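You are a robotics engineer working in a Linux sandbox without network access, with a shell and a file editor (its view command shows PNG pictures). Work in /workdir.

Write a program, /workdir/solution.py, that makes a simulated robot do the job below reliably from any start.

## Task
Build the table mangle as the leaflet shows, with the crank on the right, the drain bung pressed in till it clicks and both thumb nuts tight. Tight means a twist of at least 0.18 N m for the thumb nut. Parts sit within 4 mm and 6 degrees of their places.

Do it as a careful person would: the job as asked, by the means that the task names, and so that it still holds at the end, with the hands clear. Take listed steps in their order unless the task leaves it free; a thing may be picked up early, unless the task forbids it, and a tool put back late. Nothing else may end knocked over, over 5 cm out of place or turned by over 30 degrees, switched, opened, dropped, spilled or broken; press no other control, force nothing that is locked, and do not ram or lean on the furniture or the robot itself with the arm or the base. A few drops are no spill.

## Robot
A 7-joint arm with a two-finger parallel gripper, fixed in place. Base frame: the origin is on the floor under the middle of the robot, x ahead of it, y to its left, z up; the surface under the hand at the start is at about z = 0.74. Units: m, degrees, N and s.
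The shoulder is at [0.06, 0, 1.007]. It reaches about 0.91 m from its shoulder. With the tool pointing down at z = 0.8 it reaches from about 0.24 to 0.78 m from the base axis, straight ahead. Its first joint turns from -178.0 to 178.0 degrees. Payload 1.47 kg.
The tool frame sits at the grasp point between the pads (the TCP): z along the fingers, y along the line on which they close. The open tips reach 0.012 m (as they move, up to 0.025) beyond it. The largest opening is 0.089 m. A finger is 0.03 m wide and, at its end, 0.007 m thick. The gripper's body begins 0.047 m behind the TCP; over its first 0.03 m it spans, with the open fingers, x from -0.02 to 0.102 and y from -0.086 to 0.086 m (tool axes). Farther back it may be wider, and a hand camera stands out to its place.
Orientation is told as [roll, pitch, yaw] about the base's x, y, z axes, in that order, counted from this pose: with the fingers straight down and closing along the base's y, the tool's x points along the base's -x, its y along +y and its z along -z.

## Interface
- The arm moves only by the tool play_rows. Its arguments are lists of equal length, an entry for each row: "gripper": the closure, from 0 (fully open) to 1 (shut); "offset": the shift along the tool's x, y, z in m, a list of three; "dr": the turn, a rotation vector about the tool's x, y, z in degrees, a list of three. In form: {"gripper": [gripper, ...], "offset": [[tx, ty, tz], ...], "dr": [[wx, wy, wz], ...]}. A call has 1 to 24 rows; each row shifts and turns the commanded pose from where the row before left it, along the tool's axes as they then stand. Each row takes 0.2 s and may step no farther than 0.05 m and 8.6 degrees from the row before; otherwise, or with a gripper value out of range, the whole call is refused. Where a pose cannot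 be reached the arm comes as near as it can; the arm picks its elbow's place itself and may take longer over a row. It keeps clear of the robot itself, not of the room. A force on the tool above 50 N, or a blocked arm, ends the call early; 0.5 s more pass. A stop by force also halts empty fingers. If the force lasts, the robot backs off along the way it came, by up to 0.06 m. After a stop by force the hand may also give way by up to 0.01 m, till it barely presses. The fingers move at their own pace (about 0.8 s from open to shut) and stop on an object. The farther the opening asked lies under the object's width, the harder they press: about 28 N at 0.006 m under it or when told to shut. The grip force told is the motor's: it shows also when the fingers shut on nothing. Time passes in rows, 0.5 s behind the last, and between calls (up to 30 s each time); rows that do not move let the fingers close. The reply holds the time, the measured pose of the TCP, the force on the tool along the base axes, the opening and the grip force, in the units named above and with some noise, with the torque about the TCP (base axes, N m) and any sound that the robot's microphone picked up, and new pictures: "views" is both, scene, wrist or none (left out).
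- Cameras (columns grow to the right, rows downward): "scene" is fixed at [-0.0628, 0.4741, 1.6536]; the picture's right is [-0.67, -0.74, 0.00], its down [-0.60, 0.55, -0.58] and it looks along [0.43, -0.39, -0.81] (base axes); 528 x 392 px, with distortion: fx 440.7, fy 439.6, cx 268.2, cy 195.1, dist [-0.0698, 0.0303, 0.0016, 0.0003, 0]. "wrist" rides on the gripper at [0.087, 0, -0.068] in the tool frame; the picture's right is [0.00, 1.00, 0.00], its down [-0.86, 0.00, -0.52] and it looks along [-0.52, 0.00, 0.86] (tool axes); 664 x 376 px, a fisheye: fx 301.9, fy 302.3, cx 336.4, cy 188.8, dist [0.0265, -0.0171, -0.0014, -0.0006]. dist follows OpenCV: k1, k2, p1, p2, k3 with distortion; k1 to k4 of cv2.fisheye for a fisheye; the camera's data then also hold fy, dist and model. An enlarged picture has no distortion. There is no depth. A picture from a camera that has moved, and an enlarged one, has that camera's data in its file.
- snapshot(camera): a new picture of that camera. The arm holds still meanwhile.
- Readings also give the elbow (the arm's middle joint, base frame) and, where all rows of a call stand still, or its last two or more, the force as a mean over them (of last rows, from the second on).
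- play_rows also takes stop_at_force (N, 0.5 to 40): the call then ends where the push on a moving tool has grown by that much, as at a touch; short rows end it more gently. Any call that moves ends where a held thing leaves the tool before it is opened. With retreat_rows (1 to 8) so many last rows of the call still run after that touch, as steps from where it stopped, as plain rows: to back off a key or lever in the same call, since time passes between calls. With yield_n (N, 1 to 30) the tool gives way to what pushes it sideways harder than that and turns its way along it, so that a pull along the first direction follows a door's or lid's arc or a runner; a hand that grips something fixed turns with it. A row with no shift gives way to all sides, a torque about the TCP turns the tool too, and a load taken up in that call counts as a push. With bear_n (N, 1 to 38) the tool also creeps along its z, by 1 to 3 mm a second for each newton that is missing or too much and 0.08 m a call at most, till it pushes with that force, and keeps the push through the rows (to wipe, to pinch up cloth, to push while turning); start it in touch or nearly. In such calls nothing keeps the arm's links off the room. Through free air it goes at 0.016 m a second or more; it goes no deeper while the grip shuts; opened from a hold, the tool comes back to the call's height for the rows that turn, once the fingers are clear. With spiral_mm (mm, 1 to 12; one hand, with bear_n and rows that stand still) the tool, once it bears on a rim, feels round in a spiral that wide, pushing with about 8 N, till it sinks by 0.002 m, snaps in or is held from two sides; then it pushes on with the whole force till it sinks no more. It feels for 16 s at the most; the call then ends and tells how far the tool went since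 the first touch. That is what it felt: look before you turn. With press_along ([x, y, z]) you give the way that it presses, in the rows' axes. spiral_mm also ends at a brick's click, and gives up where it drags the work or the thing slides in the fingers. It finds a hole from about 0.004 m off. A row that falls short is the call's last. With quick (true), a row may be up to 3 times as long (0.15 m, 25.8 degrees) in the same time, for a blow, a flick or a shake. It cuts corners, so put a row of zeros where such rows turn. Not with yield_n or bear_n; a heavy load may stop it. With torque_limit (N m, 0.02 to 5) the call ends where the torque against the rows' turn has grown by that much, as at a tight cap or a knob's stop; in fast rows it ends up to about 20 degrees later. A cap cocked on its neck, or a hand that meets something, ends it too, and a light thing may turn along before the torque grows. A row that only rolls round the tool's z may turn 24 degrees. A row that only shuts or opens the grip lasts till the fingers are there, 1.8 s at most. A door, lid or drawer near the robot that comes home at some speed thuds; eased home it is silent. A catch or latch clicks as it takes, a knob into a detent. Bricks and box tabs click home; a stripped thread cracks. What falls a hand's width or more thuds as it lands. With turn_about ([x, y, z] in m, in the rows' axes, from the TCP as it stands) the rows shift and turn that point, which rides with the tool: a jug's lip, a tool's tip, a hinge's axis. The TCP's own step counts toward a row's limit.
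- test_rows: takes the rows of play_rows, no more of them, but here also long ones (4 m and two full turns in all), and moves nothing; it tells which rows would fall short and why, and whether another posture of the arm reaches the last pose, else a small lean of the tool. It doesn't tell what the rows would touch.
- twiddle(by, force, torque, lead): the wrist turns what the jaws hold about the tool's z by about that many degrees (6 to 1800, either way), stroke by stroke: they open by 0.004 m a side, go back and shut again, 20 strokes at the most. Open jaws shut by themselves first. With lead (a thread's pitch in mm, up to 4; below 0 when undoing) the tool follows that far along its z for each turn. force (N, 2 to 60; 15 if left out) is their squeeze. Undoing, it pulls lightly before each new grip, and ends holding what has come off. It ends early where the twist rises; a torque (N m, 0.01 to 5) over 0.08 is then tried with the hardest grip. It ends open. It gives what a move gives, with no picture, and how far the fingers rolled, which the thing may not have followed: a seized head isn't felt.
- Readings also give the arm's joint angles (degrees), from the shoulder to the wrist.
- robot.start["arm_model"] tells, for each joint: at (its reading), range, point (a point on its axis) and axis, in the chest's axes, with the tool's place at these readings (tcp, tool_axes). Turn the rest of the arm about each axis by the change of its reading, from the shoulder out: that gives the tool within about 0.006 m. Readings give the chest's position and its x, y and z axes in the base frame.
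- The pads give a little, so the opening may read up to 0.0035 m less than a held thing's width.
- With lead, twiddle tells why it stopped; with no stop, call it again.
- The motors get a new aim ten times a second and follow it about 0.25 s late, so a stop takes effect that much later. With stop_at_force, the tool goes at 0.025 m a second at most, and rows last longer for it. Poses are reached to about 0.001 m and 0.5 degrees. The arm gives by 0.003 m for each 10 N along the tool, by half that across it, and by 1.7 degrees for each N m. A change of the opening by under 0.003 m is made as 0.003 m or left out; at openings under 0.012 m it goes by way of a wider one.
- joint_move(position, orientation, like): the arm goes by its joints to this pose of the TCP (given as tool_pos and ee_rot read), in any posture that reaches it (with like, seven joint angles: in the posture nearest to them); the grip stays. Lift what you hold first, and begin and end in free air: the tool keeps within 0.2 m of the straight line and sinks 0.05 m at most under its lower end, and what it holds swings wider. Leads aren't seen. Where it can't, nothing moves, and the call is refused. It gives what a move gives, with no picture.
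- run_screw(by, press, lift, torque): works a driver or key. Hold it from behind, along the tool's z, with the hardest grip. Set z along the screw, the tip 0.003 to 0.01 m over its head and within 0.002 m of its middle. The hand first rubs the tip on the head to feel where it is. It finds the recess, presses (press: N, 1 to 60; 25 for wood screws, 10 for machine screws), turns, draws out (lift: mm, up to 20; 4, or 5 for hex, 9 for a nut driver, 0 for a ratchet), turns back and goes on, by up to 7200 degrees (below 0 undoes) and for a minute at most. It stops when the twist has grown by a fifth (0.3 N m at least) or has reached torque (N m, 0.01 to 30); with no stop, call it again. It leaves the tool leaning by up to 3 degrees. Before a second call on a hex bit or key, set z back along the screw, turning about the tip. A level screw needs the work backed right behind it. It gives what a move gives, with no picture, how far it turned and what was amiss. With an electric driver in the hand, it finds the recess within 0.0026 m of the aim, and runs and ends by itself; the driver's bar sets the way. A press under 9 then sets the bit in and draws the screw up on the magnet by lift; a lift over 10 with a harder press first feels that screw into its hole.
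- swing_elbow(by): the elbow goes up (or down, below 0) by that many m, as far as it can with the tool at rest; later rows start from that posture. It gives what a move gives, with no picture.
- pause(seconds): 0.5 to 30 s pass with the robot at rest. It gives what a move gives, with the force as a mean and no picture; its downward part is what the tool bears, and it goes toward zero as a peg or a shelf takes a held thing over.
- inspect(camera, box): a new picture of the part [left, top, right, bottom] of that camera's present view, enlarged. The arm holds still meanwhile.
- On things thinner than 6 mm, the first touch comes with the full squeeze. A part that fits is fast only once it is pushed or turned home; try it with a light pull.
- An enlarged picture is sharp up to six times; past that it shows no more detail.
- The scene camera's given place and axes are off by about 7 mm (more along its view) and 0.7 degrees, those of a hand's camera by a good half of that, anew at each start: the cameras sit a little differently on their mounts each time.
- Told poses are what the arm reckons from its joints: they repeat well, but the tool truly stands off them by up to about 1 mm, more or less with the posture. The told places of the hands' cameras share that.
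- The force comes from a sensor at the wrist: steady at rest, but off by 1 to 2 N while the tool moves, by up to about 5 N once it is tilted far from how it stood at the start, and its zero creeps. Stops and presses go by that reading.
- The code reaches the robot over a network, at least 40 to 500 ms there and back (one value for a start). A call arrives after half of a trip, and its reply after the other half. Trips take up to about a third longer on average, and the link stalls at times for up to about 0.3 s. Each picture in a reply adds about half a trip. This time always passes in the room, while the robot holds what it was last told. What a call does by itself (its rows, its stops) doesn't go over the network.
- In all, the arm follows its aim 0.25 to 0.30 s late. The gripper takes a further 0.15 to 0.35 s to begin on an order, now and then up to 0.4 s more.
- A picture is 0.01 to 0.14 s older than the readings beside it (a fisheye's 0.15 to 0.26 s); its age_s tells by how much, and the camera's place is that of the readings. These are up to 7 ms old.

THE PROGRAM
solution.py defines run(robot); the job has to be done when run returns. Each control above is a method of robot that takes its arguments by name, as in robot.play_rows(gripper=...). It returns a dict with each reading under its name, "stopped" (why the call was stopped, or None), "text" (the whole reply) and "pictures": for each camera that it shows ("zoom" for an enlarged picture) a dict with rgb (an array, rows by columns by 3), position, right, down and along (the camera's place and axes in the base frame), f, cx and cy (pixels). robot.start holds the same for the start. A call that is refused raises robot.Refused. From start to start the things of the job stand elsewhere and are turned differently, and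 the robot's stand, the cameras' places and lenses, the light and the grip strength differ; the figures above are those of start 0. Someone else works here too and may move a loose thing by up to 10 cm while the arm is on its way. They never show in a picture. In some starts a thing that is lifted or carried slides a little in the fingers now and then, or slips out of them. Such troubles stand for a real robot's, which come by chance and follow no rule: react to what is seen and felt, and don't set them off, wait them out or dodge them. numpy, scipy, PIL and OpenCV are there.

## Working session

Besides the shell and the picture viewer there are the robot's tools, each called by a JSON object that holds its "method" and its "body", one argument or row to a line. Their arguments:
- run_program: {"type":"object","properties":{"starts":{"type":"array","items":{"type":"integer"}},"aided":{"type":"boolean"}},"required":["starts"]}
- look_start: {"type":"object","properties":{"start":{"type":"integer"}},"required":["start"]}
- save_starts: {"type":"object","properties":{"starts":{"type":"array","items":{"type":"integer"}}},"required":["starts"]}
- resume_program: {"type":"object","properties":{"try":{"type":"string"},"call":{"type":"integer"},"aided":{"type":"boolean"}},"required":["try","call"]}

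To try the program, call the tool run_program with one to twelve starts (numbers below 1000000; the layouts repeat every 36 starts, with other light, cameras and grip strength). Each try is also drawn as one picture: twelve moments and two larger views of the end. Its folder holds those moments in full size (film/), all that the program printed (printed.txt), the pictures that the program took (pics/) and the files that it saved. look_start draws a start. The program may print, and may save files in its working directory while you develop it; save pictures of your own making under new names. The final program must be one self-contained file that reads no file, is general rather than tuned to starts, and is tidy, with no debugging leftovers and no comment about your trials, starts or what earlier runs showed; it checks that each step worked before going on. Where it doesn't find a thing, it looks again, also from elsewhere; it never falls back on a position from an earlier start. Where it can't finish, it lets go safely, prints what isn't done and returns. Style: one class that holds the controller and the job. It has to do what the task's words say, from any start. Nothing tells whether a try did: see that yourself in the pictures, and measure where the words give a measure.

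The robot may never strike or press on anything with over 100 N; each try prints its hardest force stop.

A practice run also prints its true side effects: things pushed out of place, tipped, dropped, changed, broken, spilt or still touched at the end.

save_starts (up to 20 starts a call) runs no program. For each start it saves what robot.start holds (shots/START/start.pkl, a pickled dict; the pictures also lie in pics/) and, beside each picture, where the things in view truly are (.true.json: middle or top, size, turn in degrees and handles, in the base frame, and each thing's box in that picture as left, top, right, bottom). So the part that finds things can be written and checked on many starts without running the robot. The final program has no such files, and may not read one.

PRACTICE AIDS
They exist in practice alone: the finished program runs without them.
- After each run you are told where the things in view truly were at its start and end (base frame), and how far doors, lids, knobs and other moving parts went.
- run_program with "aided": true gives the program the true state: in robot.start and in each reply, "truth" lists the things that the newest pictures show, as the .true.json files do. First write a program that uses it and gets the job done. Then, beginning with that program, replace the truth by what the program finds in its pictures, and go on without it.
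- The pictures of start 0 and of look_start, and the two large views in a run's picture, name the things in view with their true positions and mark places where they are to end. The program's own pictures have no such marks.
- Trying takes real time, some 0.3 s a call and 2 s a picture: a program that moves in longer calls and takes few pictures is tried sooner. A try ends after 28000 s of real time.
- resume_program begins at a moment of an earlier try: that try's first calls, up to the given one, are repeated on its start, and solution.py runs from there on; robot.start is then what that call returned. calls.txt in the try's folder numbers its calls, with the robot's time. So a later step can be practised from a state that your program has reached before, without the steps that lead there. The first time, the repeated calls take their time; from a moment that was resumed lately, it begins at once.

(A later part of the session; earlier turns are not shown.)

```bash
cd /workdir; cat src/f_job.py; cat dev/h_log.py
```

```text
    # ------------------------------------------------------------ the leaflet's steps

    def fit_plainly(self, name, seat, grips, entry, most_lift=0.0, guided=None, rise=40):
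        """Installs a part that goes straight down onto its seat; from the height guided on, it cannot stray."""
        def put(plan):
            self.insert(plan, entry, guided or plan.lift + 1.5)
            self.release(plan, rise)
        return self.install(name, seat, grips, put, most_lift)

    def fit_pan(self):
        """The pan comes in from behind, over the guard's sockets and between the posts."""
        def slide_in(plan):
            self.insert(plan, 28, 2.5, margin=4)
            self.release(plan, 40)

        grips = [grip_of((x * ahead, 0, 6 + abs(lean) / 4), heading, lean, 86, 1.4, abs(x + 26) / 5)
                 for (heading, ahead), x, lean in product(((0, 1), (180, -1)), (-26, -32), (0, -10, 10))]
        self.install("pan", shift(z=13.3), grips, slide_in)

    def fit_bung(self):
        """The bung topples easily, so a steeply leaning hand takes it as it lies and sets it in."""
        pan = next(part for part in self.parts if part.kind.name == "pan")
        seat = inv(self.frame) @ pan.pose @ shift(*DRAIN, -0.5)
        bung = self.fit_plainly("bung", seat, [grip_of((7, 0, 13.5), 0, 33, 17, 2.5)], 4,
                                most_lift=3, guided=3.7, rise=25)
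        self.press_bung(bung)
        if not self.check_seat(bung.kind, seat) or "snap" not in self.heard:
            raise RuntimeError("the bung has not clicked home")

    def press_bung(self, bung):
        """Presses the bung straight home with the flat of the shut finger tips."""
        pushes = []
        for x, y in product((-11, -8, 8, 11), (0, -2.5, 2.5)):
            push = grip_of((x, y, 26), 0, 0, 0, 0, abs(x) / 5 + abs(y) / 5)
            way = self.best_way(bung, [bung.pose @ spin("z", turn) for turn in range(0, 360, 5)], push)
            if way.cost < np.inf:
                pushes.append((way.cost + push.cost, way.pose @ push.pose))
        if not pushes:
            raise RuntimeError("the hand has no room to press the bung")
        goal = min(pushes, key=lambda push: push[0])[1]
        self.set_opening(0)
        self.travel(shift(z=12) @ goal)
        self.settle(shift(z=7) @ goal, 0.6)
        if self.sink(9, pace=2) < 7:
            for force in (15, 25, 32, 38):
                if "snap" not in self.heard:
                    self.bear(force, 10)
        self.play(shift(z=45) @ self.aim, pace=8)

    def fit_bearing(self, side):
        """The hand has no room far down the posts, so the bearing slides the last of the way."""
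        grips = [grip_of((0, y, 16), 90, lean, 25, play, abs(y) / 8 + 4 - play)
                 for y, lean, play in product((0, -6, 6), (0, -10, 10, -20, 20), (4, 2.5))]
        self.fit_plainly("bearing", shift(side * POST_X, 0, 50), grips, POST_TOP - 50,
                         most_lift=64, guided=95, rise=100)

    def fit_roller(self, name, height, rolls):
        """Sets a roller into the slots; the hand may take it from any of these angles round its axis."""
        def lower(plan):
            self.insert(plan, POST_TOP + 15 - height, 2.5)
            self.release(plan, 60)

        grips = []
        for roll, (heading, ahead), x, z, lean in product(rolls, ((0, 1), (180, -1)), (-26, 0), (-18, -10),
                                                          range(-20, 21, 10)):
            grips.append(grip_of((x * ahead, 0, z), heading, lean, 44, 5, abs(x + 26) / 10 + (z + 18) / 2))
            grips[-1].pose = spin("x", -roll) @ grips[-1].pose
        seats = [shift(z=height) @ spin("x", roll) for roll in rolls]
        return self.install(name, seats[0], grips, lower, aims=seats)

    def fit_crank_roller(self):
        for part in [part for part in self.parts if part.kind.small and not part.placed]:
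            if clearance([(part.kind.model, part.pose)], [(self.crank_room, self.frame)], 1) < 1:
                self.move_aside(part)
        roller = self.fit_roller("crank roller", 69, range(-20, 340, 20))
        for _ in range(3):
            angle = self.crank_angle(roller)
            if abs(angle) < 4 or abs(angle) > 115:
                return
            self.lower_crank(angle)

    def crank_angle(self, roller):
        """Looks how far the handle stands from hanging straight down; toward the back is positive."""
        view = self.look(apply(self.frame, [150, 0, 50]), -85, 20, 260, 90)
        blockers, guesses = self.things(roller), []
        for angle in range(-180, 180, 15):
            pose = self.frame @ shift(z=69) @ spin("x", angle - 90)
            guesses.append(search(self.crank, pose, [view], (2, 0, 0, 9, 0, 0), blockers, self.frame @ shift(z=69),
                                  rounds=3))
        roller.pose = max(guesses, key=lambda guess: guess[1])[0]
        handle = (inv(self.frame) @ roller.pose)[:3, 1]
        return np.degrees(np.arctan2(handle[1], -handle[2]))

    def lower_crank(self, angle):
        """Eases the handle down with the shut fingers till it hangs as in the leaflet."""
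        side = np.sign(angle)
        hand = spin("y", 12) @ hand_at(90) @ shift(z=-tip_reach(0))
        way = [self.frame @ shift(162, side * (21 + CRANK_RADIUS * np.sin(turn)), 62 - CRANK_RADIUS * np.cos(turn)) @ hand
               for turn in np.radians(np.linspace(abs(angle) + 20, 0, 7))]
        self.set_opening(0)
        self.travel(shift(z=20) @ way[0])
        self.play(*way, pace=5, stop_at_force=8)
        self.move(shift(*15 * side * self.frame[:3, 1]) @ self.aim, pace=8)
        self.rise(70)

    def fit_plain_roller(self):
        self.fit_roller("plain roller", 113, (0, -25, 25))

    def fit_block(self, side):
        grips = [grip_of((0, y, 14), 90, lean, 25, play, abs(y) / 4 + 4 - play)
                 for y, lean, play in product((0, -6, 6), (0, -10, 10, -20, 20), (4, 2.5))]
        self.fit_plainly("block", shift(side * POST_X, 0, 124), grips, POST_TOP - 124, most_lift=4, guided=20, rise=60)

    def fit_spring(self, side):
        grips = [grip_of((x, 0, 16.5), 0, lean, 15.6, 3, abs(x) / 4) for x, lean in product((0, -5, 5), (0, -8, 8))]
        self.fit_plainly("spring", shift(side * POST_X, 0, 148), grips, POST_TOP - 148, most_lift=7.7)

    def fit_bar(self):
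        grips = [grip_of((x, 0, z + abs(lean) / 4), 0, lean, 56, 4, abs(x) / 5 + (z + 5) / 2)
                 for x, z, lean in product((0, 15, -15, 30, -30), (-5, 2), range(-40, 41, 10))]
        self.fit_plainly("bar", shift(z=POST_TOP), grips, STUD_TOP - POST_TOP)

    def fit_nut(self, side):
        def screw_on(plan):
            self.insert(plan, STUD_TOP - 190, 2)
            self.held = None
            plan.part.pose, plan.part.placed = self.frame @ seat, True
            self.tighten()
            self.rise(40)

        seat = shift(side * POST_X, side * STUD_Y, POST_TOP + 12)
        grips = [grip_of((0, 0, 4), 0, 0, 29.5, play, 4 - play) for play in (4, 2.5)]
        self.install("nut", seat, grips, screw_on, aims=[shift(z=7) @ seat])

    def tighten(self):
        """Turns the nut between the fingers till it is tight."""
        for _ in range(5):
            self.read(self.robot.twiddle(by=1800, force=15, torque=NUT_TWIST, lead=1.0))
            self.aim, self.opening = self.tool, self.gap
            if "torque asked for" in str(self.reply["stopped"]):
                return
        raise RuntimeError("the nut does not tighten")

    def guard_tool(self, plan, x, y, z, lean, drawn=0.0):
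        """The tool pose with the guard's foot at x, y, z from the slot, leaning back; drawn moves the hand up it."""
        guard = shift(x, SLOT_Y + y, z) @ spin("x", -lean) @ shift(z=drawn) @ inv(GUARD_BEHIND) @ plan.seat
        return self.frame @ guard @ inv(plan.part.in_hand)

    def enter_slot(self, plan):
        """Feels the guard's foot into its sockets and gives where. The torque tells which end stands on a wall."""
        x = 0.0
        for y in (0, 0, 0, 1, -1, 0, 1, -1, 0, 0):
            self.move(self.guard_tool(plan, x, 2, 53, 15), pace=10, still=3)
            self.line_up()
            self.settle(self.guard_tool(plan, x, y, 44, 14), 0.35)
            unloaded = self.torque
            for down in (0.55, 0.87, 1):
                goal = self.guard_tool(plan, x, y - 0.7 * down, 44 - 11 * down, 14 - 2.5 * down)
                stopped = self.play(goal, pace=2, still=1, stop_at_force=7)
                self.check_load()
                if stopped or self.tool[2, 3] > goal[2, 3] + 1.3:
                    x += 1.2 * np.sign((self.torque - unloaded) @ self.frame[:3, 1]) * (down > 0.6 or y == 0)
                    break
            else:
                return x, y
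        raise RuntimeError("the guard does not go in")

    def fit_guard(self):
        """The bar is in an upright hand's way, so the guard enters leaning back and slides home."""
        def slip_in(plan):
            self.bring(self.guard_tool(plan, 0, 22, 56, 15))
            x, y = self.enter_slot(plan)
            self.held = None
            self.set_opening(12)
            plan.part.pose, plan.part.placed = self.frame @ seat, True
            drawn = 50 - apply(inv(plan.part.in_hand), [0, 0, tip_reach(self.gap)])[2]
            self.play(self.guard_tool(plan, x, y - 1, 33, 14, drawn), self.guard_tool(plan, x, y - 18, 35.5, 22, drawn),
                      pace=3, still=3, stop_at_force=5)
            self.move(self.guard_tool(plan, x, y + 5, 80, 22, drawn), pace=10)

        seat = shift(0, SLOT_Y, 13)
        grips = [grip_of((x, 0, 35), 0, lean, 5, 3.5, abs(x) / 10)
                 for x, lean in product((0, 25, -25), range(-20, 21, 10))]
        self.install("guard", seat, grips, slip_in, aims=[GUARD_BEHIND])

    def steps(self):
        return [("the drip pan", self.fit_pan, ()),
                ("the drain bung", self.fit_bung, ()),
                ("the left bearing", self.fit_bearing, (-1,)),
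                ("the right bearing", self.fit_bearing, (1,)),
                ("the crank roller", self.fit_crank_roller, ()),
                ("the plain roller", self.fit_plain_roller, ()),
                ("the left pressure block", self.fit_block, (-1,)),
                ("the right pressure block", self.fit_block, (1,)),
                ("the left spring", self.fit_spring, (-1,)),
                ("the right spring", self.fit_spring, (1,)),
                ("the top bar", self.fit_bar, ()),
                ("the left thumb nut", self.fit_nut, (-1,)),
                ("the right thumb nut", self.fit_nut, (1,)),
                ("the splash guard", self.fit_guard, ())]

    def persist(self, step, arguments):
        """Does a step, and after trouble puts things in order and does it again."""
        for self.attempt in range(TRIES):
            try:
                if self.attempt:
                    self.clear_hand()
                return step(*arguments)
            except (RuntimeError, self.robot.Refused) as trouble:
                print(f"Trouble: {trouble}.")
        raise RuntimeError("a step went wrong too often")

    def withdraw(self):
        """Leaves the hand empty and high over the table."""
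        try:
            self.clear_hand()
        except (RuntimeError, self.robot.Refused) as trouble:
            print(f"Trouble while withdrawing: {trouble}.")

    def build(self):
        steps = self.steps()
        try:
            self.survey()
            while steps:
                self.persist(*steps[0][1:])
                del steps[0]
            print("The mangle is built.")
        except (RuntimeError, self.robot.Refused) as trouble:
            print(f"Stopped: {trouble}. Not done: {', '.join(name for name, _, _ in steps)}.")
        self.withdraw()

import pickle, time, traceback, sys
def fmt(T): return '[%s | %s]'%(' '.join('%.1f'%x for x in T[:3,3]),' '.join('%.1f'%x for x in turn_of(T)))
class Dev(MangleBuilder):
    top=0; npic=0; t_pick=0; path=0; slid=None
    def log(self,*a): print('%5.0f'%self.reply['time'],*a,file=self.out,flush=True)
    def F(self,T): return fmt(inv(self.frame)@T)
    def read(self,reply):
        p=getattr(self,'tool',None); super().read(reply)
        if p is not None:
            if getattr(self,'held',None): self.top=max(self.top,lowest_point([(self.held.kind.model,self.tool@self.held.in_hand)])-749)
            self.path+=norm((p-self.tool)[:3,3])
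            extra=[l for l in reply['text'].split('\n') if l.split(':')[0] not in ('time','tool_pos','ee_rot','ft_force','torque','finger_gap','grip_force','joint angles','elbow','chest position','chest axes','mean force',"joints allow a turn about the tool's z of",'stops so far','fingers rolled','strokes','hardest press of base, trunk or arm so far') and 'as much as was asked' not in l]
            if extra: self.log('   ROBOT',' / '.join(extra)[:200],self.frame is not None and self.F(self.tool),reply['joint angles'])
    def picture(self,point,radius):
        v=super().picture(point,radius); self.npic+=1; v.n=self.npic
        for t in self.robot.last.get('truth') or []:
            for p in self.parts:
                c=np.array(t['centre'])*1000;P=self.tool@p.in_hand if p is self.held else p.pose
                if p.kind.name in TRUE and p.kind.name in t['name'] and norm(c-P[:3,3])<60: self.log('      true',t['name'],((c-apply(P,p.kind.model.middle))@self.frame[:3,:3]).round(1),{k:w for k,w in t.items() if k not in('name','box','size')})
        self.shots.append(dict(n=self.npic,pose=v.pose,tool=self.tool,gap=self.gap,frame=self.frame,held=self.held and (self.held.kind.name,self.held.in_hand),parts=[(p.kind.name,p.pose,p.placed) for p in self.parts if p is not self.held]))
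        return v
    def check_load(self):
        if self.held and self.gap<self.held.width-4: self.log('  SLIP',self.held.kind.name,'after %.1f s, %.0f mm'%(self.reply['time']-self.t_pick,self.path),self.F(self.tool@self.held.in_hand),'call',self.robot.n)
        super().check_load()
    def play(self,*a,**k):
        r=super().play(*a,**k)
        if k.get('stop_at_force')==7: self.log('   slot',r and 'stop',self.F(self.tool@self.held.in_hand),'dz %.1f'%(self.tool[2,3]-a[0][2,3]),(self.torque@self.frame[:3,:3]).round(2))
        if 'bear_n' in k: self.log('   bear',k['bear_n'],self.force,self.F(self.tool),self.reply['joint angles'])
        return r
    def sink(self,depth,*a,**k):
        r=super().sink(depth,*a,**k); self.log('   sink %.1f left %.1f'%(depth,r),'F',self.force,self.held and self.F(self.tool@self.held.in_hand) or ''); return r
    def settle(self,goal,*a):
        t=self.reply['time'];super().settle(goal,*a)
        if norm(goal[:2,3]-self.tool[:2,3])>0.8: self.log('   settle',(goal[:3,3]-self.tool[:3,3]).round(1),round(self.reply['time']-t))
    def plan(self,*a,**k):
        t=time.time();p=super().plan(*a,**k)
        self.log('  plan',p and ('cost %.1f lift %.1f take %s grip %s'%(p.cost,p.lift,self.F(p.take),fmt(p.grip.pose))),'%.1fs'%(time.time()-t)); return p
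    def plan_move(self,part,grips):
        t=time.time();p=super().plan_move(part,grips); self.log('  move aside',self.F(part.pose),'->',p and (self.F(p.put),'tool',self.F(p.take@p.grip.pose)),'%.1fs'%(time.time()-t)); return p
    def plan_push(self,part):
        t=time.time();p=super().plan_push(part); self.log('  PUSH aside',self.F(part.pose),p and ('tool',self.F(p[0]),(p[1]@self.frame[:3,:3]).round()),'%.1fs'%(time.time()-t)); return p
    def plan_press(self,part):
        t=time.time();p=super().plan_press(part); self.log('  PRESS aside',self.F(part.pose),p and ('tool',self.F(p[0])),'%.1fs'%(time.time()-t)); return p
    def lift_elbow(self):
        e=self.reply['elbow'];super().lift_elbow()
        if e!=self.reply['elbow']: self.log('   elbow',e,self.reply['elbow'],self.reply['joint angles'])
    def sight(self,*a,**k):
        f=super().sight(*a,**k); self.last=f; return f
    def rise(self,*h):
        if self.held and self.picking: self.t_pick=self.reply['time']; self.path=0; self.top=0; self.picking=False
        super().rise(*h)
    picking=False
    def pick(self,plan):
        self.picking=True; self.doom=None
        super().pick(plan); self.log('  picked pic',self.npic,'merit %.2f firm %.2f'%(self.last.merit,self.last.firm),'moved',fmt(inv(plan.take)@plan.part.pose),'gap %.1f'%self.gap,'F',self.force,'grip',self.reply['grip_force'])
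        name=plan.part.kind.name
        if self.fresh and hasattr(plan,'seat') and self.rng.random()<DROPS.get(name,DROPS.get('*',0)):
            self.doom=self.rng.uniform(*DOOM or (40,{'bung':200,'guard':400,'crank roller':850}.get(name,650))); self.fresh=False
    def set_opening(self,o):
        if self.opening<o and self.t_pick: self.log('   carried %.1f s %.0f mm top %.0f'%(self.reply['time']-self.t_pick,self.path,self.top)); self.t_pick=0
        super().set_opening(o)
    def check_hold(self,view):
        h=self.held.in_hand;f=super().check_hold(view);m=shift(*self.held.kind.model.middle)
        d=inv(self.tool)@f.pose
        self.log('   hold',self.held.kind.name,'pic',view.n,'%.2f'%f.support,f.count,((d@m)[:3,3]-(h@m)[:3,3]).round(1),turn_of(d@inv(h)).round(1)); return f
    def check_frame(self,view,*a):
        F=self.frame;f=super().check_frame(view,*a); self.log('   frame %.2f'%f.support,f.count,fmt(inv(F)@f.pose)); return f
    def tell_ends(self,part):
        super().tell_ends(part); self.log('  ends pic',self.npic,self.F(part.pose))
    def forget(self,part):
        if part and not part.placed: self.log('  FORGET',part.kind.name,self.F(part.pose),'pic',self.npic,'merit %.2f firm %.2f'%(self.last.merit,self.last.firm))
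        super().forget(part)
    def sight_seat(self,kind,seat):
        f=super().sight_seat(kind,seat)
        self.log('  seat',kind.name,'pic',self.npic,'merit %.2f sup %.2f n %d off %.1f'%(f.merit,f.support,f.count,f.off),self.F(f.pose))
        if self.quick: f.merit=1; f.off=0; f.pose=self.frame@shift(z=7)@seat
        self.quick=False
        return f
    quick=False
    def tighten(self):
        if QUICK: self.set_opening(43); self.quick=True; return
        super().tighten(); self.log('  tight',self.F(self.tool),self.reply['text'][-300:].replace('\n',' / '))
    def crank_angle(self,r):
        a=super().crank_angle(r); self.log('  crank %.1f'%a,'pic',self.npic); return a
    def match(self,kind,spot,turn,views,fallen):
        f=super().match(kind,spot,turn,views,fallen)
        if fallen and f.merit>0.3: self.log('    match',kind.name,'%.2f sup %.2f n %d'%(f.merit,f.support,f.count),self.F(f.pose),'pics',[v.n for v in views])
        return f
    doom=None
    def move(self,*poses,**k):
        if self.held and self.doom is not None:
            d=self.path; last=self.aim
            for i,p in enumerate(poses):
                d+=norm((p-last)[:3,3]); last=p
                if d>self.doom:
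                    self.doom=None; o=self.opening; self.play(*poses[:max(i-1,0)] or [self.aim],pace=k.get('pace',45))
                    self.opening=min(self.gap+6,88.8); self.play(*poses[max(i-1,0):i+2],pace=k.get('pace',45)); self.play(still=1); self.log('  FORCED')
                    self.set_opening(max(o-6,0)); self.check_load(); return self.move(*poses[i+1:] or poses[-1:],**k)
        super().move(*poses,**k)
    def take_stock(self,views,kinds,*a,**k):
        t=time.time();n=len(self.parts);super().take_stock(views,kinds,*a,**k)
        self.log('  stock',a,k,[p.kind.name+self.F(p.pose) for p in self.parts[n:]] if n else len(self.parts),'missing',[k.name for k in kinds if self.missing(k)],'%.1fs'%(time.time()-t))
    def survey(self):
        if RESUME:
            S=pickle.load(open('/workdir/runs/%s/state_%d.pkl'%RESUME,'rb')); self.robot.n=S.pop('n')
            self.parts=[Record(**dict(p,kind=self.kinds[p['kind']])) for p in S.pop('parts')]; self.__dict__.update(S)
            self.stands=[(self.kinds[n].model,p) for n,p in S['stands']]
            if not self.rails: self.rails=[(model_of(rail_solids(),2),shift(*(g.pose-self.frame)[:2,3])@self.frame) for g in self.loose(self.kinds['guard'])]
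        else: super().survey(); self.log('frame',fmt(self.frame),'camera',fmt(self.camera))
    def steps(self): return super().steps()[RESUME[1] if RESUME else 0:LAST]
    def persist(self,step,args):
        i=[s[1:] for s in MangleBuilder.steps(self)].index((step,args))
        names={id(k.model):n for n,k in self.kinds.items()}
        pickle.dump(dict(n=self.robot.n,parts=[dict(p.__dict__,kind=p.kind.name,views=[]) for p in self.parts],stands=[(names[id(m)],p) for m,p in self.stands],**{k:getattr(self,k) for k in ('frame','wide','camera','opening','aim','heard','rails')}),open('state_%d.pkl'%i,'wb'))
        self.log('==',i,step.__name__,args,'call',self.robot.n,'real %.0f'%(time.time()-self.t0))
        self.fresh=True
        super().persist(step,args)
class Counted:
    def __init__(self,robot): self.r=robot; self.n=0; self.start=robot.start; self.Refused=robot.Refused
    def __getattr__(self,name):
        def call(**k):
            self.n+=1; self.last=getattr(self.r,name)(**k); return self.last
        return call
def run(robot):
    import builtins,resource; cv2.setNumThreads(1)
    robot=Counted(robot)
    if RESUME: robot.start=dict(robot.start,pictures=pickle.load(open('/workdir/shots/0/start.pkl','rb'))['pictures'])
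    b=Dev(robot); b.shots=[]; b.t0=time.time(); b.rng=np.random.default_rng(); b.out=open('log.txt','w'); import os; b.log(os.getcwd())
    def say(*a,**k):
        if k: return builtins.print(*a,**k)
        b.log('SAY',*a,'pic',b.npic,'call',robot.n)
        if not str(a[0]).startswith('Trouble'): builtins.print(*a)
    globals()['print']=say
    try: b.build()
    except Exception: traceback.print_exc(file=sys.stdout); traceback.print_exc(file=b.out)
    pickle.dump(b.shots,open('shots.pkl','wb')); b.log('mem',resource.getrusage(resource.RUSAGE_SELF).ru_maxrss//1024,'cpu %.0f'%time.process_time()); b.out.close()
TRUE=(); RESUME=None; LAST=99; QUICK=False; DROPS={}; DOOM=None
```

```bash
cd /workdir; ls runs/042_start69 runs/042_start69/film | head -40; grep -n -i "twiddle" runs/042_start69/calls.txt | cut -c1-400; grep -n -i "twiddle" runs/042_start68/calls.txt | cut -c1-400
```

```text
runs/042_start69:
calls.txt
film
film.png
pics
printed.txt
solution.py

runs/042_start69/film:
00_0s.png
01_44s.png
02_94s.png
03_157s.png
04_238s.png
05_337s.png
06_484s.png
07_701s.png
08_914s.png
09_1132s.png
10_1328s.png
11_1633s.png
461:461 1261.1 s twiddle
462:462 1328.1 s twiddle
463:463 1331.4 s twiddle
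464:464 1333.9 s twiddle
465:465 1336.4 s twiddle
489:489 1461.2 s twiddle
490:490 1523.9 s twiddle
491:491 1558.3 s twiddle
318:318 676.1 s twiddle
319:319 739.6 s twiddle
320:320 778.4 s twiddle
366:366 927.6 s twiddle
367:367 991.1 s twiddle
368:368 1029.5 s twiddle
```

```bash
cd /workdir; grep -h -A1 -i "tight\|twist" runs/037_start5*/log.txt | cut -c1-330 | head -50
```

```text
  817    ROBOT stopped: the twist at the wrist rose to the torque asked for [-105.6 -20.8 209.1 | -178.1 -21.3 -1.0] [29.1, -0.8, 32.1, 119.4, -0.4, 60.8, 92.7]
  817   tight [-105.6 -20.8 209.1 | -178.1 -21.3 -1.0] grip_force: 0.2 / joint angles: [29.1, -0.8, 32.1, 119.4, -0.4, 60.8, 92.7] / elbow: [0.082, 0.0439, 1.3012] / chest position: [0.0, -0.0001, 1.007] / chest axes: [[1.0, 0.0, 0.0], [0.0, 1.0, 0.0], [0.0, 0.0, 1.0]] / fingers rolled: 321.0 / strokes: 4 / stopped: the twist at
  825    frame 0.83 557 [0.5 -0.4 -0.1 | 0.0 0.0 -0.0]
--
 1013    ROBOT stopped: the twist at the wrist rose to the torque asked for [105.3 20.5 211.6 | 132.6 121.3 0.2] [17.8, 5.4, 18.4, 111.9, -2.3, 63.0, -2.8]
 1013   tight [105.3 20.5 211.6 | 132.6 121.3 0.2]  / grip_force: 0.0 / joint angles: [17.8, 5.4, 18.4, 111.9, -2.3, 63.0, -2.8] / elbow: [0.129, 0.0388, 1.2942] / chest position: [0.0, -0.0001, 1.007] / chest axes: [[1.0, 0.0, 0.0], [0.0, 1.0, 0.0], [0.0, 0.0, 1.0]] / fingers rolled: 245.0 / strokes: 4 / stopped: the twist at t
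 1018    frame 0.72 458 [-0.9 0.6 -0.1 | 0.0 0.0 -0.0]
--
 1150    ROBOT stopped: the twist at the wrist rose to the torque asked for [-104.8 -20.4 211.7 | 178.6 21.7 -0.8] [10.4, -32.5, 13.3, 146.9, 8.4, 65.1, 94.2]
 1150   tight [-104.8 -20.4 211.7 | 178.6 21.7 -0.8] ce: 0.2 / joint angles: [10.4, -32.5, 13.3, 146.9, 8.4, 65.1, 94.2] / elbow: [-0.0551, -0.0089, 1.2821] / chest position: [-0.0001, -0.0001, 1.0072] / chest axes: [[1.0, 0.0, 0.0], [0.0, 1.0, 0.0], [0.0, 0.0, 1.0]] / fingers rolled: 331.0 / strokes: 4 / stopped: the twist at t
 1159    frame 0.81 584 [0.5 1.0 -0.0 | 0.0 0.0 0.0]
--
 1364    ROBOT stopped: the twist at the wrist rose to the torque asked for [105.3 20.8 213.5 | 179.9 5.3 -0.2] [-49.0, -32.4, 31.2, 143.1, 17.8, 66.5, 57.4]
 1364   tight [105.3 20.8 213.5 | 179.9 5.3 -0.2] orce: 0.0 / joint angles: [-49.0, -32.4, 31.2, 143.1, 17.8, 66.5, 57.4] / elbow: [0.002, 0.108, 1.2779] / chest position: [-0.0001, -0.0001, 1.0072] / chest axes: [[1.0, 0.0, 0.0], [0.0, 1.0, 0.0], [0.0, 0.0, 1.0]] / fingers rolled: 244.0 / strokes: 4 / stopped: the twist at the 
 1368    frame 0.74 494 [0.2 0.5 -0.1 | 0.0 0.0 -0.1]
--
  995    ROBOT stopped: the twist at the wrist rose to the torque asked for [-104.1 -21.2 209.5 | -169.2 -59.2 1.1] [23.9, -14.2, 29.8, 131.5, 8.9, 60.6, 55.0]
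  995   tight [-104.1 -21.2 209.5 | -169.2 -59.2 1.1] rip_force: 0.1 / joint angles: [23.9, -14.2, 29.8, 131.5, 8.9, 60.6, 55.0] / elbow: [0.0241, 0.013, 1.302] / chest position: [-0.0, -0.0001, 1.0073] / chest axes: [[1.0, 0.0, 0.0], [0.0, 1.0, 0.0], [0.0, 0.0, 1.0]] / fingers rolled: 297.0 / strokes: 4 / stopped: the twist at 
 1002    frame 0.78 445 [1.0 0.0 0.0 | 0.0 0.0 0.1]
--
 1191    ROBOT stopped: the twist at the wrist rose to the torque asked for [105.0 19.8 211.9 | -94.9 -152.2 -0.8] [15.0, -2.4, 12.7, 120.8, 1.1, 60.8, -43.9]
 1191   tight [105.0 19.8 211.9 | -94.9 -152.2 -0.8] ip_force: 0.0 / joint angles: [15.0, -2.4, 12.7, 120.8, 1.1, 60.8, -43.9] / elbow: [0.0949, 0.0209, 1.302] / chest position: [-0.0, -0.0001, 1.0073] / chest axes: [[1.0, 0.0, 0.0], [0.0, 1.0, 0.0], [0.0, 0.0, 1.0]] / fingers rolled: 219.0 / strokes: 4 / stopped: the twist at t
 1198    frame 0.79 450 [-0.2 -0.2 -0.1 | 0.0 0.0 -0.0]
--
 1016    ROBOT stopped: the twist at the wrist rose to the torque asked for [-105.2 -20.7 212.5 | -112.6 -139.6 -0.6] [10.5, -36.6, 5.5, 150.1, 3.7, 65.7, 1.3]
 1016   tight [-105.2 -20.7 212.5 | -112.6 -139.6 -0.6] force: 0.1 / joint angles: [10.5, -36.6, 5.5, 150.1, 3.7, 65.7, 1.3] / elbow: [-0.071, -0.0191, 1.2731] / chest position: [-0.0001, -0.0001, 1.0071] / chest axes: [[1.0, 0.0, 0.0], [0.0, 1.0, 0.0], [0.0, 0.0, 1.0]] / fingers rolled: 308.0 / strokes: 5 / stopped: the twist a
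 1022    frame 0.88 531 [-0.1 0.6 -0.1 | 0.0 0.0 0.0]
--
 1217    ROBOT stopped: the twist at the wrist rose to the torque asked for [105.2 20.1 212.6 | -151.9 96.2 0.5] [-68.8, -33.3, 41.2, 140.6, 23.4, 67.2, 112.8]
 1217   tight [105.2 20.1 212.6 | -151.9 96.2 0.5] rce: 0.0 / joint angles: [-68.8, -33.3, 41.2, 140.6, 23.4, 67.2, 112.8] / elbow: [0.046, 0.1321, 1.274] / chest position: [-0.0001, -0.0001, 1.0071] / chest axes: [[1.0, 0.0, 0.0], [0.0, 1.0, 0.0], [0.0, 0.0, 1.0]] / fingers rolled: 145.0 / strokes: 3 / stopped: the twist at the
 1221    frame 0.82 461 [-0.2 -0.4 -0.1 | 0.0 0.0 0.0]
--
  930    ROBOT stopped: the twist at the wrist rose to the torque asked for [-103.6 -20.3 211.9 | 179.2 -15.1 -0.0] [-9.5, -16.8, 13.8, 134.8, 4.6, 61.8, 101.1]
  930   tight [-103.6 -20.3 211.9 | 179.2 -15.1 -0.0] 451 / grip_force: 0.2 / joint angles: [-9.5, -16.8, 13.8, 134.8, 4.6, 61.8, 101.1] / elbow: [0.0259, 0.018, 1.302] / chest position: [0.0, 0.0, 1.007] / chest axes: [[1.0, 0.0, 0.0], [0.0, 1.0, 0.0], [0.0, 0.0, 1.0]] / fingers rolled: 322.0 / strokes: 4 / stopped: the twist a
  943    frame 0.86 379 [1.4 0.5 -0.1 | 0.0 0.0 0.1]
--
 1138    ROBOT stopped: the twist at the wrist rose to the torque asked for [105.8 20.5 212.2 | -168.9 -60.4 0.4] [-10.5, -2.5, -12.1, 120.9, 0.1, 61.2, 27.9]
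 1138   tight [105.8 20.5 212.2 | -168.9 -60.4 0.4] 9 / grip_force: 0.0 / joint angles: [-10.5, -2.5, -12.1, 120.9, 0.1, 61.2, 27.9] / elbow: [0.0961, -0.018, 1.3021] / chest position: [0.0, 0.0, 1.007] / chest axes: [[1.0, 0.0, 0.0], [0.0, 1.0, 0.0], [0.0, 0.0, 1.0]] / fingers rolled: 283.0 / strokes: 4 / stopped: the twist at 
 1143    frame 0.83 401 [-0.8 0.3 -0.1 | 0.0 0.0 -0.0]
--
  796    ROBOT stopped: the twist at the wrist rose to the torque asked for [-104.4 -19.7 211.6 | -164.5 -72.3 -0.3] [3.5, -22.8, 17.0, 139.5, 7.2, 62.3, 58.4]
  796   tight [-104.4 -19.7 211.6 | -164.5 -72.3 -0.3] _force: 0.0 / joint angles: [3.5, -22.8, 17.0, 139.5, 7.2, 62.3, 58.4] / elbow: [-0.0081, 0.011, 1.2969] / chest position: [0.0002, -0.0002, 1.0069] / chest axes: [[1.0, 0.0, 0.0], [0.0, 1.0, 0.0], [0.0, 0.0, 1.0]] / fingers rolled: 298.0 / strokes: 4 / stopped: the twist at
  804    frame 0.71 525 [-0.2 1.0 -0.1 | 0.0 0.0 0.0]
--
  996    ROBOT stopped: the twist at the wrist rose to the torque asked for [105.1 20.3 208.9 | -179.0 -18.3 1.4] [-13.3, -16.7, 1.2, 135.6, 1.4, 61.3, 65.7]
  996   tight [105.1 20.3 208.9 | -179.0 -18.3 1.4] _force: 0.1 / joint angles: [-13.3, -16.7, 1.2, 135.6, 1.4, 61.3, 65.7] / elbow: [0.027, 0.0091, 1.3029] / chest position: [0.0002, -0.0002, 1.0069] / chest axes: [[1.0, 0.0, 0.0], [0.0, 1.0, 0.0], [0.0, 0.0, 1.0]] / fingers rolled: 322.0 / strokes: 4 / stopped: the twist at th
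 1000    frame 0.65 490 [-0.9 -0.2 -0.0 | 0.0 0.0 0.0]
--
  902    ROBOT stopped: the twist at the wrist rose to the torque asked for [-105.9 -21.0 213.7 | 151.6 96.1 0.5] [41.5, 7.8, 32.3, 109.6, -5.0, 64.4, 56.1]
  902   tight [-105.9 -21.0 213.7 | 151.6 96.1 0.5] ip_force: 0.0 / joint angles: [41.5, 7.8, 32.3, 109.6, -5.0, 64.4, 56.1] / elbow: [0.1039, 0.0758, 1.291] / chest position: [0.0002, 0.0001, 1.0071] / chest axes: [[1.0, 0.0, 0.0], [0.0, 1.0, 0.0], [0.0, 0.0, 1.0]] / fingers rolled: 297.0 / strokes: 4 / stopped: the twist at th
```

```bash
cd /workdir; sed -n 440,470p runs/042_start69/calls.txt; cp solution.py /tmp/clean.py; cat > solution.py <<'EOF'
def run(robot):
    print(robot.start['text'])
    for i in range(5):
        r=robot.twiddle(by=1800, force=15, torque=0.27, lead=1.0)
        print(i, r['text'].replace('\n',' / '))
EOF
```

```text
440 1149.7 s play_rows
441 1150.2 s inspect
442 1154.7 s play_rows
443 1155.1 s inspect
444 1160.1 s play_rows
445 1160.7 s inspect
446 1162.8 s play_rows
447 1165.0 s play_rows
448 1167.3 s play_rows
449 1168.8 s play_rows
450 1170.3 s play_rows
451 1173.2 s play_rows
452 1177.2 s play_rows
453 1181.4 s play_rows
454 1181.9 s inspect
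455 1183.9 s play_rows
456 1186.1 s play_rows
457 1188.1 s play_rows
458 1190.3 s play_rows
459 1192.4 s play_rows
460 1194.9 s play_rows
461 1261.1 s twiddle
462 1328.1 s twiddle
463 1331.4 s twiddle
464 1333.9 s twiddle
465 1336.4 s twiddle
466 1338.8 s play_rows
467 1340.3 s play_rows
468 1343.6 s play_rows
469 1349.4 s play_rows
470 1350.8 s play_rows
```

{"method": "resume_program", "body": {
  "try": "042_start69",
  "call": 460
}}

```text
start 69: the program ran to its end; ended at 1337 s after 5 calls; force stops 0; side effects: wr nut1 is still touched; picture: runs/043_start69/film.png
truly, at the start (base frame, m): drip pan middle [0.364, 0.301, 0.759], turned -92.0 degrees; crank roller middle [0.319, -0.272, 0.771], turned 0.0 degrees; plain roller middle [0.45, 0.25, 0.776], turned 0.0 degrees; bronze bearing middle [0.409, -0.214, 0.762], turned 37.0 degrees; pressure block middle [0.415, -0.338, 0.765], turned -179.0 degrees; pressure spring middle [0.508, -0.228, 0.76], turned 135.0 degrees; bronze bearing middle [0.425, -0.26, 0.762], turned -90.0 degrees; pressure block middle [0.415, -0.383, 0.765], turned -167.0 degrees; pressure spring middle [0.477, -0.3, 0.76], turned 152.0 degrees; top bar middle [0.53, 0.255, 0.763], turned -90.0 degrees; splash guard middle [0.565, -0.29, 0.779], turned -90.0 degrees; thumb nut middle [0.524, -0.333, 0.757], turned -117.0 degrees; thumb nut middle [0.469, -0.366, 0.757], turned 47.0 degrees; drain bung middle [0.308, 0.009, 0.757], turned 176.0 degrees; mangle frame middle [0.414, -0.02, 0.846], turned -90.0 degrees; mangle board middle [0.43, -0.02, 0.751], turned -90.0 degrees
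truly, at the end (base frame, m): drip pan middle [0.41, -0.02, 0.773], turned -90.0 degrees; crank roller middle [0.408, -0.046, 0.803], turned 180.0 degrees; plain roller middle [0.41, -0.02, 0.862], turned 0.0 degrees; bronze bearing middle [0.41, 0.085, 0.812], turned 90.0 degrees; pressure block middle [0.41, -0.125, 0.889], turned -90.0 degrees; bronze bearing middle [0.41, -0.125, 0.812], turned -90.0 degrees; pressure block middle [0.41, 0.085, 0.889], turned -90.0 degrees; top bar middle [0.409, -0.02, 0.926], turned -90.0 degrees; splash guard middle [0.565, -0.29, 0.779], turned -90.0 degrees; thumb nut middle [0.39, 0.085, 0.943], turned -104.0 degrees; drain bung middle [0.381, -0.075, 0.776], turned 19.0 degrees; mangle frame middle [0.414, -0.02, 0.846], turned -90.0 degrees; mangle board middle [0.43, -0.02, 0.751], turned -90.0 degrees; mangle leaflet middle [0.675, -0.02, 0.883], turned -90.0 degrees
est position: [0.0, -0.0, 1.0069]
chest axes: [[1.0, 0.0, 0.0001], [0.0, 1.0, 0.0], [-0.0001, 0.0, 1.0]]
0 time: 1261.1 / tool_pos: [0.3897, 0.0846, 0.9652] / ee_rot: [0.6, -0.2, -21.0] / ft_force: [0.3, -0.8, -0.6] / mean force: [0.08, -1.04, -0.78] / torque: [0.13, 0.07, -0.01] / finger_gap: 0.042 / grip_force: 0.0 / joint angles: [-82.0, -86.7, 55.3, 134.7, 62.4, 111.3, 158.0] / elbow: [0.063, 0.294, 1.054] / chest position: [0.0, -0.0, 1.0069] / chest axes: [[1.0, 0.0, 0.0], [0.0, 1.0, 0.0], [0.0, 0.0, 1.0]] / fingers rolled: 471.0 / strokes: 8
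1 time: 1328.1 / tool_pos: [0.3896, 0.0846, 0.9646] / ee_rot: [-0.3, -0.7, -21.5] / ft_force: [0.3, -0.7, -0.4] / mean force: [0.26, -0.72, -0.51] / torque: [0.11, 0.05, -0.01] / finger_gap: 0.0428 / grip_force: 0.0 / joint angles: [-71.4, -72.5, 58.2, 136.3, 54.6, 96.7, 166.3] / elbow: [0.0163, 0.2709, 1.121] / chest position: [0.0, -0.0, 1.0069] / chest axes: [[1.0, 0.0, 0.0], [0.0, 1.0, 0.0], [0.0, 0.0, 1.0]] / fingers rolled: 420.0 / strokes: 7
2 time: 1331.4 / tool_pos: [0.3896, 0.0846, 0.9646] / ee_rot: [-0.3, -0.7, -21.5] / ft_force: [0.4, -0.6, -0.2] / mean force: [0.37, -0.6, -0.23] / torque: [0.1, 0.07, -0.02] / finger_gap: 0.0296 / grip_force: 28.3 / joint angles: [-71.4, -72.5, 58.1, 136.3, 54.6, 96.7, 166.3] / elbow: [0.0163, 0.2709, 1.121] / chest position: [0.0, -0.0, 1.0069] / chest axes: [[1.0, 0.0, 0.0], [0.0, 1.0, 0.0], [0.0, 0.0, 1.0]] / fingers rolled: 0.0 / strokes: 0 / stopped: the arm has no room for the strokes
3 time: 1333.9 / tool_pos: [0.3896, 0.0846, 0.9646] / ee_rot: [-0.3, -0.7, -21.5] / ft_force: [0.4, -0.5, -0.1] / mean force: [0.4, -0.58, -0.22] / torque: [0.09, 0.07, -0.02] / finger_gap: 0.0296 / grip_force: 28.1 / joint angles: [-71.4, -72.5, 58.1, 136.3, 54.6, 96.7, 166.3] / elbow: [0.0163, 0.2709, 1.121] / chest position: [0.0, -0.0, 1.0069] / chest axes: [[1.0, 0.0, 0.0], [0.0, 1.0, 0.0], [0.0, 0.0, 1.0]] / fingers rolled: 0.0 / strokes: 0 / stopped: the arm has no room for the strokes
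4 time: 1336.4 / tool_pos: [0.3896, 0.0846, 0.9646] / ee_rot: [-0.3, -0.7, -21.5] / ft_force: [0.4, -0.5, -0.2] / mean force: [0.36, -0.6, -0.26] / torque: [0.1, 0.06, -0.02] / finger_gap: 0.0296 / grip_force: 27.3 / joint angles: [-71.4, -72.5, 58.1, 136.3, 54.6, 96.7, 166.3] / elbow: [0.0163, 0.2709, 1.121] / chest position: [0.0, -0.0, 1.0069] / chest axes: [[1.0, 0.0, 0.0], [0.0, 1.0, 0.0], [0.0, 0.0, 1.0]] / fingers rolled: 0.0 / strokes: 0 / stopped: the arm has no room for the strokes
```

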